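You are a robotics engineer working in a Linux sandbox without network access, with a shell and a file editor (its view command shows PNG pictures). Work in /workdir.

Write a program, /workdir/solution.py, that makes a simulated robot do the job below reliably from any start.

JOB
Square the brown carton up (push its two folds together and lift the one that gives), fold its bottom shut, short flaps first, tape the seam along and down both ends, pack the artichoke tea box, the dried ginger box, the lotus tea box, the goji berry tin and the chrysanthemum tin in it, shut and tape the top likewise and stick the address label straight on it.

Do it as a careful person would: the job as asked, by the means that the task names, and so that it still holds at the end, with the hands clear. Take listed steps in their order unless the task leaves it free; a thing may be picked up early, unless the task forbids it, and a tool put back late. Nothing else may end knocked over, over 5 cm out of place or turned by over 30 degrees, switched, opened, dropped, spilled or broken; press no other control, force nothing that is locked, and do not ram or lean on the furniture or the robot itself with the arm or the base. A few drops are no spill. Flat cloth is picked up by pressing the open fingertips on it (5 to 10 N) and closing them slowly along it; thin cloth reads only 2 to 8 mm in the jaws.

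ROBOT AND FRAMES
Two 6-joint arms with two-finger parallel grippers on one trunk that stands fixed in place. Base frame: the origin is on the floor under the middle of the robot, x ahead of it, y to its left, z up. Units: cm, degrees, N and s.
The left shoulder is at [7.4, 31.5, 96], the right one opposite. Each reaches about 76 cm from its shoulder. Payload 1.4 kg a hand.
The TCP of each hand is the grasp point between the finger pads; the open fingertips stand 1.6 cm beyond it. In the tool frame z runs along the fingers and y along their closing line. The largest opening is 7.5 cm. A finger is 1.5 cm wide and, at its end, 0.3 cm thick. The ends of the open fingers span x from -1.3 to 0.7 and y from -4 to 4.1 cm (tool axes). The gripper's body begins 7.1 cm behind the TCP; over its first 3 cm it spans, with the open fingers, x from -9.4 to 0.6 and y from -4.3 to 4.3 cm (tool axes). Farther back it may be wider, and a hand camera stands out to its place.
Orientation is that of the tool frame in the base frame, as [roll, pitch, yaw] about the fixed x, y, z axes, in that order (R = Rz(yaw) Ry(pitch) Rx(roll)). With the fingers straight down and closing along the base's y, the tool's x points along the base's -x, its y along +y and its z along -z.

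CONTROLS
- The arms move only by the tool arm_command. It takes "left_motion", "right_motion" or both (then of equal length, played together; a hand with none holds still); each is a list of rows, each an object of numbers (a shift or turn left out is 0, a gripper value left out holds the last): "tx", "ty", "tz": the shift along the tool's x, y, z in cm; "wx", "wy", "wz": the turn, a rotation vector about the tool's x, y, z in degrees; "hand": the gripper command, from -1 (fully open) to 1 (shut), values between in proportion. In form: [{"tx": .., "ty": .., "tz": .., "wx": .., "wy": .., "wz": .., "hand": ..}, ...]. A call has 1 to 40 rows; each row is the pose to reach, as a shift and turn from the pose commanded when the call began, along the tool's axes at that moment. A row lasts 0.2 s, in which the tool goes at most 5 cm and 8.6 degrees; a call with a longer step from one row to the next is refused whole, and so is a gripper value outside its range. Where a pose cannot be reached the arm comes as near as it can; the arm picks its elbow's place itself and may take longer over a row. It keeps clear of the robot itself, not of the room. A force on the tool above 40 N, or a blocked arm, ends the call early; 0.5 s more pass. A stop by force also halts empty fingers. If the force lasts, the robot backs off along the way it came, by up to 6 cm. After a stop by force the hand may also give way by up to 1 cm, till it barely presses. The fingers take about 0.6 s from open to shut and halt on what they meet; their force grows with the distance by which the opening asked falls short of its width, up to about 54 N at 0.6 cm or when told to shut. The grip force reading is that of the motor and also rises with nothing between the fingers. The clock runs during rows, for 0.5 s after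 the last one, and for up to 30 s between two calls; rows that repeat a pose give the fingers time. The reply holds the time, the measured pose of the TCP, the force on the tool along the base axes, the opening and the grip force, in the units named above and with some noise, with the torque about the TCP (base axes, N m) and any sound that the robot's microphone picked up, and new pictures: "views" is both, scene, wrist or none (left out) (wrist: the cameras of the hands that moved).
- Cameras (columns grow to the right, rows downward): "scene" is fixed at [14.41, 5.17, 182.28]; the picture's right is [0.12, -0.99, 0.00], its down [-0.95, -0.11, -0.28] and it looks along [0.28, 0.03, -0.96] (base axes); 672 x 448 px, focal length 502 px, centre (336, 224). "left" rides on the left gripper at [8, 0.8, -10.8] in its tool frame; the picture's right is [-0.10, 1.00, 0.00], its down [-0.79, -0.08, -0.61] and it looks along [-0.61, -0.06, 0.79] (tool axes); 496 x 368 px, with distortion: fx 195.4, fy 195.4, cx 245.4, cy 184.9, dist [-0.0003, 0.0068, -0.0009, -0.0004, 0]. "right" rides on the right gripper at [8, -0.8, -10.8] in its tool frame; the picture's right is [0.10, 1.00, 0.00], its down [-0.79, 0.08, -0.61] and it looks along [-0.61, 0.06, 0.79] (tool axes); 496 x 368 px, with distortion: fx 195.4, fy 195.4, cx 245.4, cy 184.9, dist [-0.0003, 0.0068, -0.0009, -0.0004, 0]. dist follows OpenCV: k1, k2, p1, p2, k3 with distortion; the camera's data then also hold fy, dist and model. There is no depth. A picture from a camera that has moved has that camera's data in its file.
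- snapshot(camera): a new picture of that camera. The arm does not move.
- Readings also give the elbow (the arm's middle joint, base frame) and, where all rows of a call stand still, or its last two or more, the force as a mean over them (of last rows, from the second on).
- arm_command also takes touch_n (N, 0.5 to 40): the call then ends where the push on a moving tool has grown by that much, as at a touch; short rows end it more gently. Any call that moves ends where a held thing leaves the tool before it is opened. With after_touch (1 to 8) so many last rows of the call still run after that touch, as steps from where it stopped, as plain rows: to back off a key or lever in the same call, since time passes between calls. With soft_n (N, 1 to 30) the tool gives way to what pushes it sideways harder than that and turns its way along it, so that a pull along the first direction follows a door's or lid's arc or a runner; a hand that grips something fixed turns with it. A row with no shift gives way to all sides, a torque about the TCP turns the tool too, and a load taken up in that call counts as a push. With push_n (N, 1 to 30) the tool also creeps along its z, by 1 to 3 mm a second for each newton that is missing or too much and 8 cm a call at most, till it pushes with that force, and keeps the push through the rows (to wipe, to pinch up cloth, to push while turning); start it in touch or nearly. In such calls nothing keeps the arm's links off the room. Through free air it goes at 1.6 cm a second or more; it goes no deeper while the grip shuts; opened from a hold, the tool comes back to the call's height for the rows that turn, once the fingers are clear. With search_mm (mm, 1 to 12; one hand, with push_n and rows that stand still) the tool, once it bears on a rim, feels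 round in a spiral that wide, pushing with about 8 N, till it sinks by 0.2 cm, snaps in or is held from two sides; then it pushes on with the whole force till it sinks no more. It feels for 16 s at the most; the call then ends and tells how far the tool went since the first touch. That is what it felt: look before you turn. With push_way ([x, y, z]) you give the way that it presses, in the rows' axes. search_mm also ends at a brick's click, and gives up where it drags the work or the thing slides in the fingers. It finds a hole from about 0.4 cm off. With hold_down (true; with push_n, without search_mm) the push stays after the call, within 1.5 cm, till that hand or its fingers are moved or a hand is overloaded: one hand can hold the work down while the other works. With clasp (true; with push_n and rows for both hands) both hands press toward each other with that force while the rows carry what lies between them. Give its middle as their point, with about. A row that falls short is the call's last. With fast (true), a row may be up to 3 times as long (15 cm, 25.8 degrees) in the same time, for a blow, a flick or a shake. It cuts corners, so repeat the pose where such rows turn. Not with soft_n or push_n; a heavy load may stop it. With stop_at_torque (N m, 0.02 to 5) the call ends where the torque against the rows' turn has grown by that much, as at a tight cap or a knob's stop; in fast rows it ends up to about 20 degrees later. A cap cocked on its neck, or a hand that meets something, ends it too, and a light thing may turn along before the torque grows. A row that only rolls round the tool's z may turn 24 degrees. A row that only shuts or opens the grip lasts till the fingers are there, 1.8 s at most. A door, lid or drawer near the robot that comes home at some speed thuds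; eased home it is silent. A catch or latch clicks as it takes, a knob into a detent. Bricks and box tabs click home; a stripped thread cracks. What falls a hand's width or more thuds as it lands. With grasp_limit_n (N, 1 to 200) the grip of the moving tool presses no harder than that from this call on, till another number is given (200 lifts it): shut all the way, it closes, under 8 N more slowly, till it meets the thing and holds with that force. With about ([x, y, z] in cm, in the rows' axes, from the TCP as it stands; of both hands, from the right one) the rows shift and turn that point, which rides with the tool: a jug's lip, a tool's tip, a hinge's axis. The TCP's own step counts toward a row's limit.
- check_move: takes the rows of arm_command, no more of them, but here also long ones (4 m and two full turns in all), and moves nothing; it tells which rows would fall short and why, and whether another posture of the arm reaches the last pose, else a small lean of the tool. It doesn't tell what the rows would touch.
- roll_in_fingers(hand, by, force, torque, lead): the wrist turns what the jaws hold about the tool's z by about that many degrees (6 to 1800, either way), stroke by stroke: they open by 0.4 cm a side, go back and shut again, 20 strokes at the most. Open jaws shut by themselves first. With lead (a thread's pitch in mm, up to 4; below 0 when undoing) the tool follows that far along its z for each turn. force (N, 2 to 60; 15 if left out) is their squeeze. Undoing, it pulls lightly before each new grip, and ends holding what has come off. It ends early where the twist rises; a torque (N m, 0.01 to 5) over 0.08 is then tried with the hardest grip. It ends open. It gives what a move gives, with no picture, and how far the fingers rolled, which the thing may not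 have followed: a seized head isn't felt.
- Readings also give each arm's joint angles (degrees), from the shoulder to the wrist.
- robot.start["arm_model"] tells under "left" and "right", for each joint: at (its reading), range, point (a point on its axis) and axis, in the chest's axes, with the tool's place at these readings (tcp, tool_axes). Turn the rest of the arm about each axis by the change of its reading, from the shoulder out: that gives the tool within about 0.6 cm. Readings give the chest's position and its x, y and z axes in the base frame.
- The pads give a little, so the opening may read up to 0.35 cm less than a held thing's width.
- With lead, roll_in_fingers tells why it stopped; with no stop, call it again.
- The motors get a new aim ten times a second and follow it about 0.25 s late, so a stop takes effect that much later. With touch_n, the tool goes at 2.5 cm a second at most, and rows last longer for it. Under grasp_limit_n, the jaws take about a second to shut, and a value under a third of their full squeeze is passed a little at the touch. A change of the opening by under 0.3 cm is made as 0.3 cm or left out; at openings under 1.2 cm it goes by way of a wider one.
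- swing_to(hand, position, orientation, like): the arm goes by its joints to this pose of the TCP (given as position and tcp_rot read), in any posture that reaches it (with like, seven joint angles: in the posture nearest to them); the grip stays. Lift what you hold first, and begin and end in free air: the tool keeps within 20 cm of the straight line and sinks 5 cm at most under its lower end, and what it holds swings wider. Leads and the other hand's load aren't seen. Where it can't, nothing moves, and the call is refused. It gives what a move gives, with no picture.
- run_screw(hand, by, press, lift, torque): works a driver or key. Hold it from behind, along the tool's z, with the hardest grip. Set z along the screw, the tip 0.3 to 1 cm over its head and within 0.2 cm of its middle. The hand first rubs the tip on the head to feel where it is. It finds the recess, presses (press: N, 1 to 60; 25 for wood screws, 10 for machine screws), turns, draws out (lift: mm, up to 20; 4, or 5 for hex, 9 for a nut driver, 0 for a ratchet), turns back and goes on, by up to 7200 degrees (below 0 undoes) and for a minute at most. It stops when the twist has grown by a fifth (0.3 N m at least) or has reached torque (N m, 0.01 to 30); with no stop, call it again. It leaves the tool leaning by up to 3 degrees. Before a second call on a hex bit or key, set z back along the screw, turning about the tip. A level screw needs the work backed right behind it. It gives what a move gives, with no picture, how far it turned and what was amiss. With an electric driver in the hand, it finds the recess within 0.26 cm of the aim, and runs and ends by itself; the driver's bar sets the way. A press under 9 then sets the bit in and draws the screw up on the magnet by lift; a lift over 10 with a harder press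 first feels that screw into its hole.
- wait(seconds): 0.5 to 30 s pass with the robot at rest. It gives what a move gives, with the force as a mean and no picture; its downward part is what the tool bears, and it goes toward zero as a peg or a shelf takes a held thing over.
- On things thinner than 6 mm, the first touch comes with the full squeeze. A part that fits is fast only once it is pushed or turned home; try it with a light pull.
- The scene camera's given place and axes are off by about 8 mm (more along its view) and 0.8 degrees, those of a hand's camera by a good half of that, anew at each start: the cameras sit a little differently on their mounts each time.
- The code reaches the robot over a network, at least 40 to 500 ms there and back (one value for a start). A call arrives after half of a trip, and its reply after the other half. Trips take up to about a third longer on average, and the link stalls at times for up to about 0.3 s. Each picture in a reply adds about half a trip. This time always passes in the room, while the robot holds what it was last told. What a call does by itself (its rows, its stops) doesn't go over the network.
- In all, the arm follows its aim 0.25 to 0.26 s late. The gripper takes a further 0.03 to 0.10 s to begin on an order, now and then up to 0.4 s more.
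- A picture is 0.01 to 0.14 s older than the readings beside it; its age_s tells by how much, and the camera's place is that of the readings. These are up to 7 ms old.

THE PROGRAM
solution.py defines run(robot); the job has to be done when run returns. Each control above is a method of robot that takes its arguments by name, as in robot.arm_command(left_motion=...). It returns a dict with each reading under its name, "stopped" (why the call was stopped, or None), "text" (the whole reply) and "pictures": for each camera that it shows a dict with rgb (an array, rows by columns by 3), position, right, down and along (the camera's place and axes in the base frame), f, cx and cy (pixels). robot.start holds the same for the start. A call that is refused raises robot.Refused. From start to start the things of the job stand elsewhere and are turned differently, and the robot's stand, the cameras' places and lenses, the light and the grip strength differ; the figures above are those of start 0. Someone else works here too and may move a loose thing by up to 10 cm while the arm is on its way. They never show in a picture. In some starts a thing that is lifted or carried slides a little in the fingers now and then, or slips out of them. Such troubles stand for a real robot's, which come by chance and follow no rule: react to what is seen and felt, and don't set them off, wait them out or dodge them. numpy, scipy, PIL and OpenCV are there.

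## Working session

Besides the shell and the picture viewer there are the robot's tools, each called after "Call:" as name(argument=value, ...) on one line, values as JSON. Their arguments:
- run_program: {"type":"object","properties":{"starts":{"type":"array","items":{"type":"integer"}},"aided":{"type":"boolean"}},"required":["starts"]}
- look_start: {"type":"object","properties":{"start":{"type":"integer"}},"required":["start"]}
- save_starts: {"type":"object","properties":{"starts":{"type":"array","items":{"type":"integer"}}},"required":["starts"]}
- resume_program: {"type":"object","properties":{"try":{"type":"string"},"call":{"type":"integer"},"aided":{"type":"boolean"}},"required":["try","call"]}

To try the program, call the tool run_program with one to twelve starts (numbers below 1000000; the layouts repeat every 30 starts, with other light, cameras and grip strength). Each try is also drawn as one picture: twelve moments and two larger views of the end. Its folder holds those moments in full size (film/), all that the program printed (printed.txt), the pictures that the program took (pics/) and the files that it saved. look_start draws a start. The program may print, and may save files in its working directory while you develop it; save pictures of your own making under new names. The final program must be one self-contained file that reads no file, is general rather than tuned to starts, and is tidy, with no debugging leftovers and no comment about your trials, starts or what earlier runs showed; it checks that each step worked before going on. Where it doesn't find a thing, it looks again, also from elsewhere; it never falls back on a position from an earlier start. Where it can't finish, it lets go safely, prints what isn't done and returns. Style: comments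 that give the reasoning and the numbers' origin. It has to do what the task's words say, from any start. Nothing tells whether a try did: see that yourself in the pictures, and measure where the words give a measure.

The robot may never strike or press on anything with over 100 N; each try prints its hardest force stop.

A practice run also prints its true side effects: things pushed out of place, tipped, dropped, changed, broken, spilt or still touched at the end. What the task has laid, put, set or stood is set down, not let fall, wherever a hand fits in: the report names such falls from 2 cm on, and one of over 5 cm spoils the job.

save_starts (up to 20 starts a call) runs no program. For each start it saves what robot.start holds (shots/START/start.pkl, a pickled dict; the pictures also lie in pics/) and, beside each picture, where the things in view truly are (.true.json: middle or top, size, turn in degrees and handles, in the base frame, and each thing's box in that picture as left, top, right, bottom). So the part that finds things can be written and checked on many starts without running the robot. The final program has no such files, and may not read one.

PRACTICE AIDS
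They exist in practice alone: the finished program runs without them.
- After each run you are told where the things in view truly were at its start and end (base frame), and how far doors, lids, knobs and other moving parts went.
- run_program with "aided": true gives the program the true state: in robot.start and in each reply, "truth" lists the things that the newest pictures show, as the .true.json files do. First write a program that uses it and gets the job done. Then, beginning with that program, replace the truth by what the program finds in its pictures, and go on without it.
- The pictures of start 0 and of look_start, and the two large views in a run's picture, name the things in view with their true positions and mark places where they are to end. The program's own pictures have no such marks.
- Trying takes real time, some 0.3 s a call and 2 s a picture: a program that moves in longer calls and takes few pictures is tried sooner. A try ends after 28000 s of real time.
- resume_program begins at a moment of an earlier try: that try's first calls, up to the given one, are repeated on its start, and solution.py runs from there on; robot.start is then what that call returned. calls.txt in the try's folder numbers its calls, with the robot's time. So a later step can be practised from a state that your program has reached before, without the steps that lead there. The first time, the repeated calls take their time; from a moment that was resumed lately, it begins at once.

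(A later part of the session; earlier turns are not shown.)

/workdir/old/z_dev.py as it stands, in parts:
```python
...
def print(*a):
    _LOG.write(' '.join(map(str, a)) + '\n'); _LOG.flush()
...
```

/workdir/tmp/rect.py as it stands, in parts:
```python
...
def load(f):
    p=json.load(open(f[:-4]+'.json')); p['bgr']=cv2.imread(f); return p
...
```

View /workdir/tmp/pk.png

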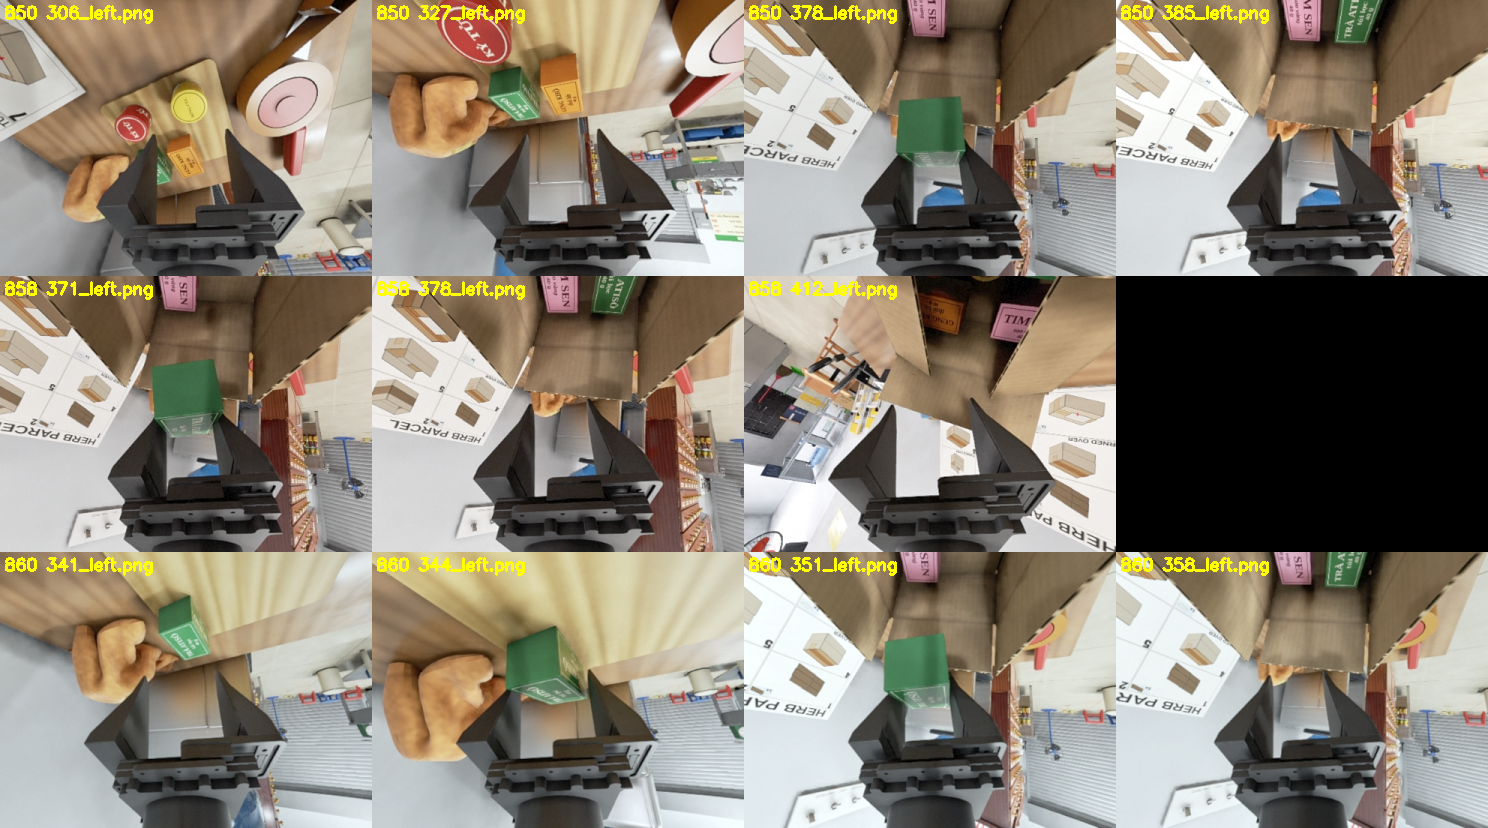

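```bash
cd /workdir && grep -n "def take_gun" -A32 solution.py; grep -n "def check_gun" -A14 solution.py; grep -n "def put_in" -A45 solution.py; grep -n "def reach_for" -A32 solution.py; cut -d' ' -f4- runs/076_*/calls.txt | sort | uniq -c; cat runs/076_start843/pics/$(ls runs/076_start843/pics | grep left.json | sed -n 40p)
```

```text
2173:    def take_gun(self):
2174-        arms = self.arms
2175-        self.reach_for('tape gun', 'left', 5, self.way_to_gun)
2176-        if abs(arms.grip('left', 0, grasp_limit_n=200) - GRIPPED['tape gun']) > 0.5:
2177-            arms.grip('left', 5)
2178-            raise Trouble('the tape gun is not between the fingers')
2179-        self.hold('tape gun', 'left', GUN_GRIP, GUN_BALLS)
2180-        arms.load['left'] = GUN_WEIGHT * Z, GUN_GRIP.inv() @ GUN_BALANCE
2181-        self.eyes.doubt('left arm', (0, 0.7, 0.7, 0.7, 0.3, 0.3))  # the load bends the arm beyond what the motors feel
2182-        arms.move(left=arms.goal['left'] + 9 * Z, speed=10)
2183-        self.eyes.take('scene', 'left')
2184-        self.check_gun(GUN_GRIP.inv())
2185-
2186-    def check_gun(self, was):
2187-        """In the last pictures. Hanging askew or from the fingertips, it would brush the carton or fall."""
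2188-        self.check_held('tape gun')
2189-        found = self.eyes.look_at_held('tape gun', was)
2190-        far, round_ = (self.world.places['tape gun'] @ GUN_GRIP).gap(Pose())
2191-        if not found or far > 3 or round_ > 15:
2192-            raise Trouble('the tape gun has slid in the fingers')
2193-
2194-    def with_gun(self, y, z, lean, onward=0, down=0, x=0):
2195-        """The left hand's pose for a place of the roller, however the gun sits in the fingers."""
2196-        gun, x = self.world.places['tape gun'], x + SIDESTEPS[self.bad_strips % len(SIDESTEPS)]
2197-        return self.carton.rim @ (gun_over(x, y, z, lean) @ gun.inv()).pushing((0, onward, -down), gun.p)
2198-
2199-    def gun_aloft(self, y, lean, up=4):
2200-        return self.carton.rim @ aloft(self.carton.rim.inv() @ self.with_gun(y, TOP + up, lean))
2201-
2202-    def roller(self):
2203-        return self.carton.rim.inv() @ self.eyes.place('tape gun').p
2204-
2205-    def bring_gun(self, opening=None, **goals):
2186:    def check_gun(self, was):
2187-        """In the last pictures. Hanging askew or from the fingertips, it would brush the carton or fall."""
2188-        self.check_held('tape gun')
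2189-        found = self.eyes.look_at_held('tape gun', was)
2190-        far, round_ = (self.world.places['tape gun'] @ GUN_GRIP).gap(Pose())
2191-        if not found or far > 3 or round_ > 15:
2192-            raise Trouble('the tape gun has slid in the fingers')
2193-
2194-    def with_gun(self, y, z, lean, onward=0, down=0, x=0):
2195-        """The left hand's pose for a place of the roller, however the gun sits in the fingers."""
2196-        gun, x = self.world.places['tape gun'], x + SIDESTEPS[self.bad_strips % len(SIDESTEPS)]
2197-        return self.carton.rim @ (gun_over(x, y, z, lean) @ gun.inv()).pushing((0, onward, -down), gun.p)
2198-
2199-    def gun_aloft(self, y, lean, up=4):
2200-        return self.carton.rim @ aloft(self.carton.rim.inv() @ self.with_gun(y, TOP + up, lean))
2406:    def put_in(self, name, slot):
2407-        arms = self.arms
2408-        arms.travel(right=REST['right'])
2409-        grip = self.grasp(name, slot[2])
2410-        # A leaning hand may get only two edges, from which the thing could fall. The jaws then read wider than it is.
2411-        if arms.width('left') > GRIPPED[name] + 0.25 and self.slide_nearer(name, grip):
2412-            grip = self.grasp(name, slot[2])
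2413-        self.hold(name, 'left', grip, beads(*np.outer((-1, 1), X) * (GOODS[name][0] - GRIPPED[name]) / 2, 2.9, 2))
2414-        arms.try_move(left=arms.goal['left'] + 7 * Z, speed=10)
2415-        self.check_held(name)
2416-        self.approach(left=self.carton.rim @ packing(slot, OVER_FLAPS))
2417-        self.check_held(name)
2418-        rim = self.carton.rim
2419-        arms.try_move(left=[rim @ packing(slot, up) for up in (OVER_FLAPS - 1, 11, 5)], speed=10)
2420-        arms.try_move(left=rim @ packing(slot, -0.4), speed=5, rest=1)
2421-        set_down = arms.width('left') > GRIPPED[name] - 1
2422-        self.release(name, rim @ Pose([slot[0], slot[1], FLOOR + BOX[2] / 2], turn(90 * Z)))
2423-        arms.grip('left', max(arms.width('left'), GRIPPED[name]) + 0.8, grasp_limit_n=200)
2424-        arms.try_move(left=[rim @ packing(slot, up) for up in (5, 11, OVER_FLAPS)], speed=12)
2425-        seen_inside = self.eyes.look_at(name, 'scene', 'left', within=5) and self.in_carton(name)
2426-        if not set_down and not seen_inside:  # it is dark in there, so the fingers' word is enough
2427-            self.world.fallen.add(name)
2428-            self.seek(name)
2429-            raise Trouble('the %s has slipped out' % name)
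2430-
2431-    # ------------------------------------------------------------ the label
2432-
2433-    def way_to_label(self):
2434-        blocks = self.world.room(without=['address label', 'label feeder']) + list(self.carton.plates().values())
2435-        poses = [self.world.places['address label'] @ (grip + shift) for grip in LABEL_GRIPS for shift in (0 * X, -4 * X, 8 * Z - 4 * X)]
2436-        eases = self.arms.ease('right', poses, blocks, hand_balls(3)).reshape(-1, 3).min(1)
2437-        return [LABEL_GRIPS[int(np.argmax(np.minimum(eases, 1.5)))] - back * X for back in (4.5, 2, 0)]
2438-
2439-    def take_label(self):
2440-        arms, name = self.arms, 'address label'
2441-        arms.travel(left=REST['left'])
2442-        grip = self.label_grip = self.reach_for(name, 'right', 3.5, self.way_to_label)
2443-        label = self.world.places[name]
2444-        arms.grip('right', 0)
2445-        arms.try_move(right=[label @ (grip + shift) for shift in ((-0.5, 0, 1.5), (-2, 0, 5), (-4, 0, 9))], speed=5)
2446-        self.hold(name, 'right', tilted(grip, 102), np.vstack([beads((-4, y, 0), (4.5, y, 0), 2, 3) for y in (-2, 2)]))  # it droops by 12 degrees
2447-        self.eyes.doubt(name, (0.5, 0.5, 0.5, 8, 0, 3))
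2448-        self.eyes.take('scene', 'right')
2449-        bare = self.eyes.shows('dark', label @ np.array([(x, y, 0) for x in (1, 3, 5) for y in (-2.5, 0, 2.5)]), Z)
2450-        if (bare > 0.5).sum() < 3 <= (bare < 0.5).sum():
2451-            self.release(name, label)
1616:    def reach_for(self, name, side, opening, choose_way):
1617-        """Bring the open fingers round a thing, again if it has been moved meanwhile.
1618-        The way there, in the thing's axes, starts where the hand looks at it and ends in the grip. Gives the grip."""
1619-        arms = self.arms
1620-        for _ in range(5):
1621-            *lead, grip = choose_way()
1622-            try:
1623-                arms.travel({side: opening}, **{side: self.world.places[name] @ lead[0]})
1624-            except Trouble:  # perhaps it is not there at all
1625-                self.seek(name)
1626-                raise
1627-            if self.shift_of(name, side, grip) < 2:
1628-                place = self.world.places[name]
1629-                arms.try_move(**{side: [place @ pose for pose in (*lead[1:], grip)]}, speed=7, rest=1)
1630-                # Between the fingers it may hardly show; then the grip will tell.
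1631-                if arms.tip(side)[2] < (place @ grip @ TIP)[2] + 1.5 and not self.shift_of(name, side, grip) > 1.5:
1632-                    return grip
1633-                arms.try_move(**{side: [place @ pose for pose in lead[::-1]]}, speed=10)
1634-            self.seek(name)
1635-        raise Trouble('the %s does not stay in place' % name)
1636-
1637-    def shift_of(self, name, side, grip):
1638-        """How far a thing is from where it was last seen, with 6 degrees as 1 cm; NaN if it does not show."""
1639-        before = self.world.places[name]
1640-        found = self.eyes.look_at(name, 'scene', side)
1641-        far, round_ = (before @ grip).gap(self.world.places[name] @ grip)
1642-        return max(far, round_ / 6) if found else math.nan
1643-
1644-    def seek(self, name):
1645-        """A good may also have fallen into the carton."""
1646-        for poses in LOOKOUTS + [dict(left=self.carton.rim @ packing(slot, OVER_FLAPS)) for slot in SLOTS['box'][:2] if name in GOODS]:
1647-            self.arms.travel(**poses)
1648-            found = self.eyes.look_at(name, *CAMERAS, within=100)
   3273 arm_command
   2343 snapshot
     12 wait
{"position": [41.63, 10.76, 105.88], "right": [0.8241, -0.5131, 0.2401], "down": [-0.531, -0.5517, 0.6432], "along": [-0.1975, -0.6576, -0.727], "f": 195.4, "cx": 245.4, "cy": 184.9, "fy": 195.4, "dist": [-0.0003, 0.0068, -0.0009, -0.0004, 0], "model": "radial", "age_s": 0.015}
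```

```bash
cd /workdir && python3 - <<'E'
import glob,json,numpy as np
# left-camera places at each picture: where does the hand go on the gun/goods side, and how often over the open carton
for d in sorted(glob.glob('runs/076_*')):
    L=[]
    for f in sorted(glob.glob(d+'/pics/*_left.json')):
        if 'true' in f: continue
        c=json.load(open(f)); c=c.get('camera',c)
        L.append((int(f.split('/')[-1][:3]),np.round(c['position']).astype(int)))
    low=[(n,p) for n,p in L if p[2]<97 and p[1]>14]
    print(d[-3:],len(L),' '.join('%d(%d,%d,%d)'%(n,*p) for n,p in low))
E
```

```text
840 72 23(35,17,90) 170(38,32,96) 173(37,32,87) 178(38,32,96) 210(38,32,96) 221(41,25,85) 247(48,53,90) 250(49,49,82) 271(55,16,88) 289(55,20,90) 292(56,24,81) 310(46,25,89) 313(51,23,81) 331(61,19,89) 334(64,24,81) 343(55,20,90) 346(58,24,81) 385(40,25,96) 409(31,17,86) 419(31,17,93) 423(38,32,96) 426(37,32,87) 431(37,32,95) 461(37,32,96) 468(58,27,87)
843 70 23(27,15,91) 175(32,29,88) 219(55,32,94) 223(36,28,86) 249(45,49,90) 252(45,45,82) 273(39,22,88) 291(52,15,91) 294(52,20,83) 311(40,22,90) 314(45,23,82) 332(56,16,91) 335(57,21,83) 374(36,23,96) 416(31,28,89) 461(55,25,87)
847 78 34(24,20,90) 151(26,28,96) 154(25,28,88) 159(25,27,96) 192(26,28,96) 199(58,28,92) 203(34,24,85) 229(41,48,91) 232(41,44,82) 253(34,20,88) 274(47,18,82) 292(36,19,90) 295(40,20,82) 316(52,19,82) 355(34,21,96) 394(26,28,96) 397(26,28,88) 402(25,28,96) 419(26,28,96) 431(44,38,86) 435(33,22,88) 441(35,22,94) 448(26,28,96) 451(26,28,87) 456(26,28,96) 476(26,28,96) 483(50,30,87)
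850 77 13(39,16,92) 25(36,16,91) 37(35,15,92) 49(35,15,92) 61(32,22,90) 211(37,33,88) 216(37,32,96) 255(58,31,94) 259(40,27,85) 285(48,53,91) 288(49,49,82) 309(50,18,89) 327(55,20,91) 330(55,24,82) 348(46,28,90) 351(51,28,82) 368(57,22,91) 371(60,25,82) 410(40,24,96) 434(31,15,87) 444(31,15,94) 451(37,32,88) 493(59,26,88)
851 71 12(34,19,91) 19(35,20,92) 23(33,27,90) 154(36,15,94) 172(36,37,88) 177(36,37,96) 216(58,34,93) 220(44,27,85) 246(49,58,91) 249(49,54,82) 270(51,22,89) 288(54,25,91) 291(54,29,82) 309(46,27,90) 312(51,28,82) 329(58,26,89) 332(60,30,82) 370(40,28,96) 394(31,19,87) 404(31,19,94) 408(37,38,96) 411(36,38,88) 416(36,38,96) 453(59,30,88)
854 70 12(33,15,92) 23(34,19,90) 154(33,15,94) 172(37,33,88) 177(37,33,96) 216(55,28,95) 220(40,27,85) 246(48,53,90) 249(49,49,82) 270(51,18,88) 287(54,21,91) 290(55,24,82) 309(46,22,90) 312(51,23,81) 330(55,23,90) 333(59,26,81) 371(40,23,96) 395(31,15,86) 407(31,15,94) 414(37,33,88) 419(37,33,96) 456(57,29,86)
856 67 12(38,21,92) 19(35,15,92) 23(34,23,90) 143(38,38,88) 188(59,27,94) 192(39,25,86) 219(44,57,90) 222(45,54,82) 243(52,23,89) 261(55,25,91) 264(56,30,82) 282(45,29,90) 285(50,30,82) 302(61,25,90) 305(64,30,82) 344(39,26,96) 368(29,17,87) 378(30,17,94) 385(38,38,88) 427(57,28,87)
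858 77 34(38,17,90) 184(41,28,88) 228(60,27,94) 232(41,24,85) 258(56,48,91) 261(56,44,82) 299(57,15,89) 302(60,19,81) 310(55,48,90) 313(55,45,82) 331(53,29,90) 334(57,28,82) 351(62,39,96) 354(67,40,88) 362(57,47,91) 365(60,44,82) 403(45,23,96) 427(35,16,87) 437(36,16,94) 444(41,28,89) 486(54,29,88)
860 74 24(27,15,90) 169(31,27,96) 172(30,26,87) 177(31,26,96) 209(31,27,96) 216(58,31,96) 220(37,26,85) 246(47,47,91) 249(47,43,82) 270(39,22,88) 291(51,18,82) 309(41,20,90) 312(45,20,82) 320(47,43,90) 323(49,38,82) 341(53,15,91) 344(54,20,82) 383(37,22,96) 421(31,27,96) 424(30,27,87) 429(30,27,96) 459(31,27,96) 466(55,29,86)
862 69 12(34,21,92) 23(26,18,90) 143(32,37,96) 146(32,37,88) 151(32,37,96) 190(60,27,95) 194(40,25,85) 221(50,25,91) 224(49,29,82) 245(39,30,89) 263(52,24,91) 270(47,49,91) 273(48,45,82) 291(41,28,90) 294(45,29,81) 311(54,26,90) 314(55,29,82) 352(37,26,96) 376(28,17,87) 386(28,17,94) 390(33,38,96) 393(32,38,88) 398(32,38,96) 435(54,29,88)
866 72 162(35,15,94) 177(37,28,96) 180(36,27,88) 185(36,27,96) 224(55,34,93) 228(43,27,85) 254(52,48,91) 257(51,44,82) 278(47,27,88) 296(54,15,91) 299(54,19,81) 317(46,20,90) 320(50,20,82) 337(58,15,90) 340(61,20,82) 379(41,23,96) 413(31,15,94) 420(35,29,88) 425(35,29,96) 462(59,24,88)
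868 69 23(35,15,91) 127(33,15,94) 145(38,28,89) 189(53,36,92) 193(41,28,86) 220(50,15,90) 223(50,19,82) 244(58,29,88) 262(53,47,90) 265(54,44,82) 282(46,21,90) 285(51,21,82) 303(58,16,90) 306(61,20,82) 315(53,17,91) 318(53,21,82) 357(40,23,96) 381(31,15,86) 392(31,15,94) 399(37,28,89) 441(59,24,87)
```

```bash
cd /workdir && python3 - <<'E'
import cv2,numpy as np,glob
R=[]
for s,ns in ((858,(351,354,362,365)),(868,(303,306,315,318))):
    T=[]
    for n in ns:
        im=cv2.resize(cv2.imread('runs/076_start%d/pics/%d_left.png'%(s,n)),(372,276),interpolation=cv2.INTER_AREA); cv2.putText(im,'%d %d'%(s,n),(4,18),0,.55,(0,255,255),2); T.append(im)
    R.append(np.hstack(T))
cv2.imwrite('tmp/rg.png',np.vstack(R))
E
grep -n "def slide_nearer" -A22 solution.py; grep -n "def grasp" -A18 solution.py; python3 -m py_compile solution.py && grep -n "open(\|truth\|pickle\|imwrite\|np.load\|import " solution.py
```

```text
2392:    def slide_nearer(self, name, grip):
2393-        """In the fingers, to the nearest place that a packed thing has left free. Tells whether there was one."""
2394-        arms, place = self.arms, self.world.places[name]
2395-        blocks = self.world.room(without=[name]) + list(self.carton.plates().values())
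2396-        shifts = [(self.homes[packed].p - place.p) * (1, 1, 0) for packed in self.packed if packed in self.homes]
2397-        free = [shift for shift in shifts if min(block.gap(beads(place.p, place.p + shift, 3.5, 6)) for block in blocks) > 0]
2398-        if free:
2399-            shift = min(free, key=norm)
2400-            arms.try_move(left=[place @ grip + step for step in (0.8 * Z, shift + 0.8 * Z, shift)], speed=6)
2401-            self.world.places[name] = place + shift
2402-            arms.grip('left', 7.2, grasp_limit_n=200)
2403-            arms.try_move(left=place @ grip + shift + 6 * Z, speed=10)
2404-        return bool(free)
2405-
2406-    def put_in(self, name, slot):
2407-        arms = self.arms
2408-        arms.travel(right=REST['right'])
2409-        grip = self.grasp(name, slot[2])
2410-        # A leaning hand may get only two edges, from which the thing could fall. The jaws then read wider than it is.
2411-        if arms.width('left') > GRIPPED[name] + 0.25 and self.slide_nearer(name, grip):
2412-            grip = self.grasp(name, slot[2])
2413-        self.hold(name, 'left', grip, beads(*np.outer((-1, 1), X) * (GOODS[name][0] - GRIPPED[name]) / 2, 2.9, 2))
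2414-        arms.try_move(left=arms.goal['left'] + 7 * Z, speed=10)
2385:    def grasp(self, name, pitch):
2386-        grip = self.reach_for(name, 'left', 7.2, lambda: self.way_to(name, pitch))
2387-        if not 3.6 < self.arms.grip('left', 0, grasp_limit_n=12) < 6.2:
2388-            self.arms.grip('left', 7.2, grasp_limit_n=200)
2389-            raise Trouble('the %s is not between the fingers' % name)
2390-        return grip
2391-
2392-    def slide_nearer(self, name, grip):
2393-        """In the fingers, to the nearest place that a packed thing has left free. Tells whether there was one."""
2394-        arms, place = self.arms, self.world.places[name]
2395-        blocks = self.world.room(without=[name]) + list(self.carton.plates().values())
2396-        shifts = [(self.homes[packed].p - place.p) * (1, 1, 0) for packed in self.packed if packed in self.homes]
2397-        free = [shift for shift in shifts if min(block.gap(beads(place.p, place.p + shift, 3.5, 6)) for block in blocks) > 0]
2398-        if free:
2399-            shift = min(free, key=norm)
2400-            arms.try_move(left=[place @ grip + step for step in (0.8 * Z, shift + 0.8 * Z, shift)], speed=6)
2401-            self.world.places[name] = place + shift
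2402-            arms.grip('left', 7.2, grasp_limit_n=200)
2403-            arms.try_move(left=place @ grip + shift + 6 * Z, speed=10)
6:import collections
7:import contextlib
8:import copy
9:import functools
10:import itertools
11:import math
12:import re
14:import cv2
15:import numpy as np
16:from scipy.spatial import ConvexHull
17:from scipy.spatial.transform import Rotation
```

View /workdir/tmp/rg.png

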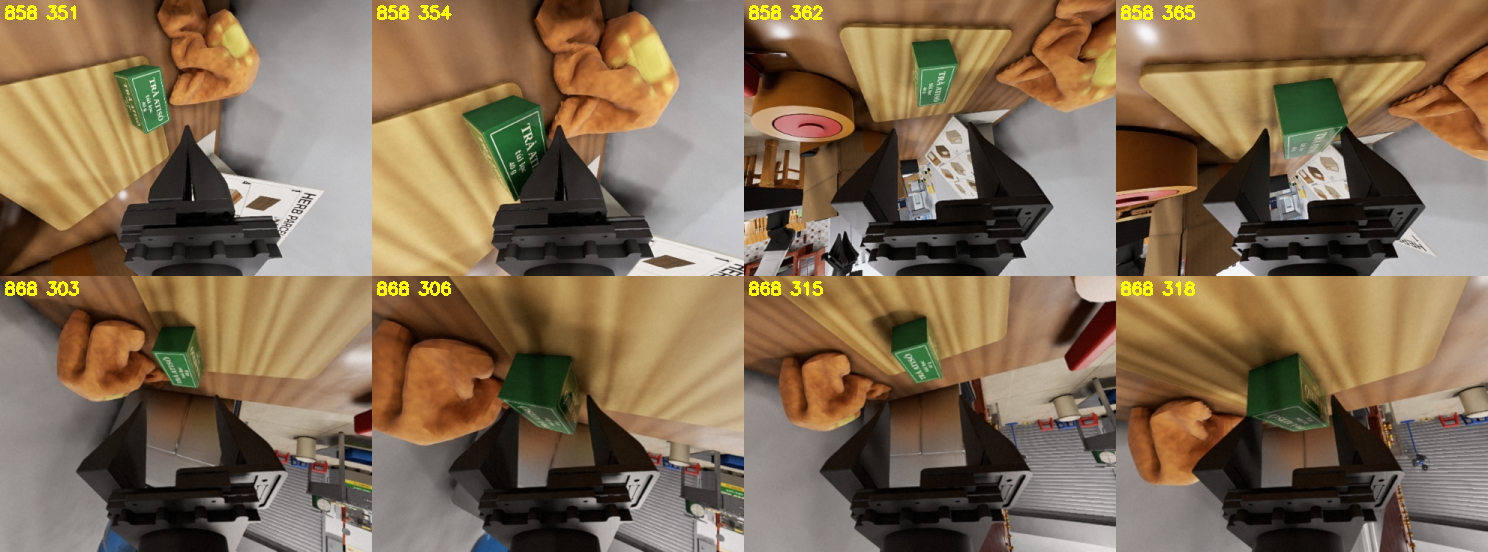

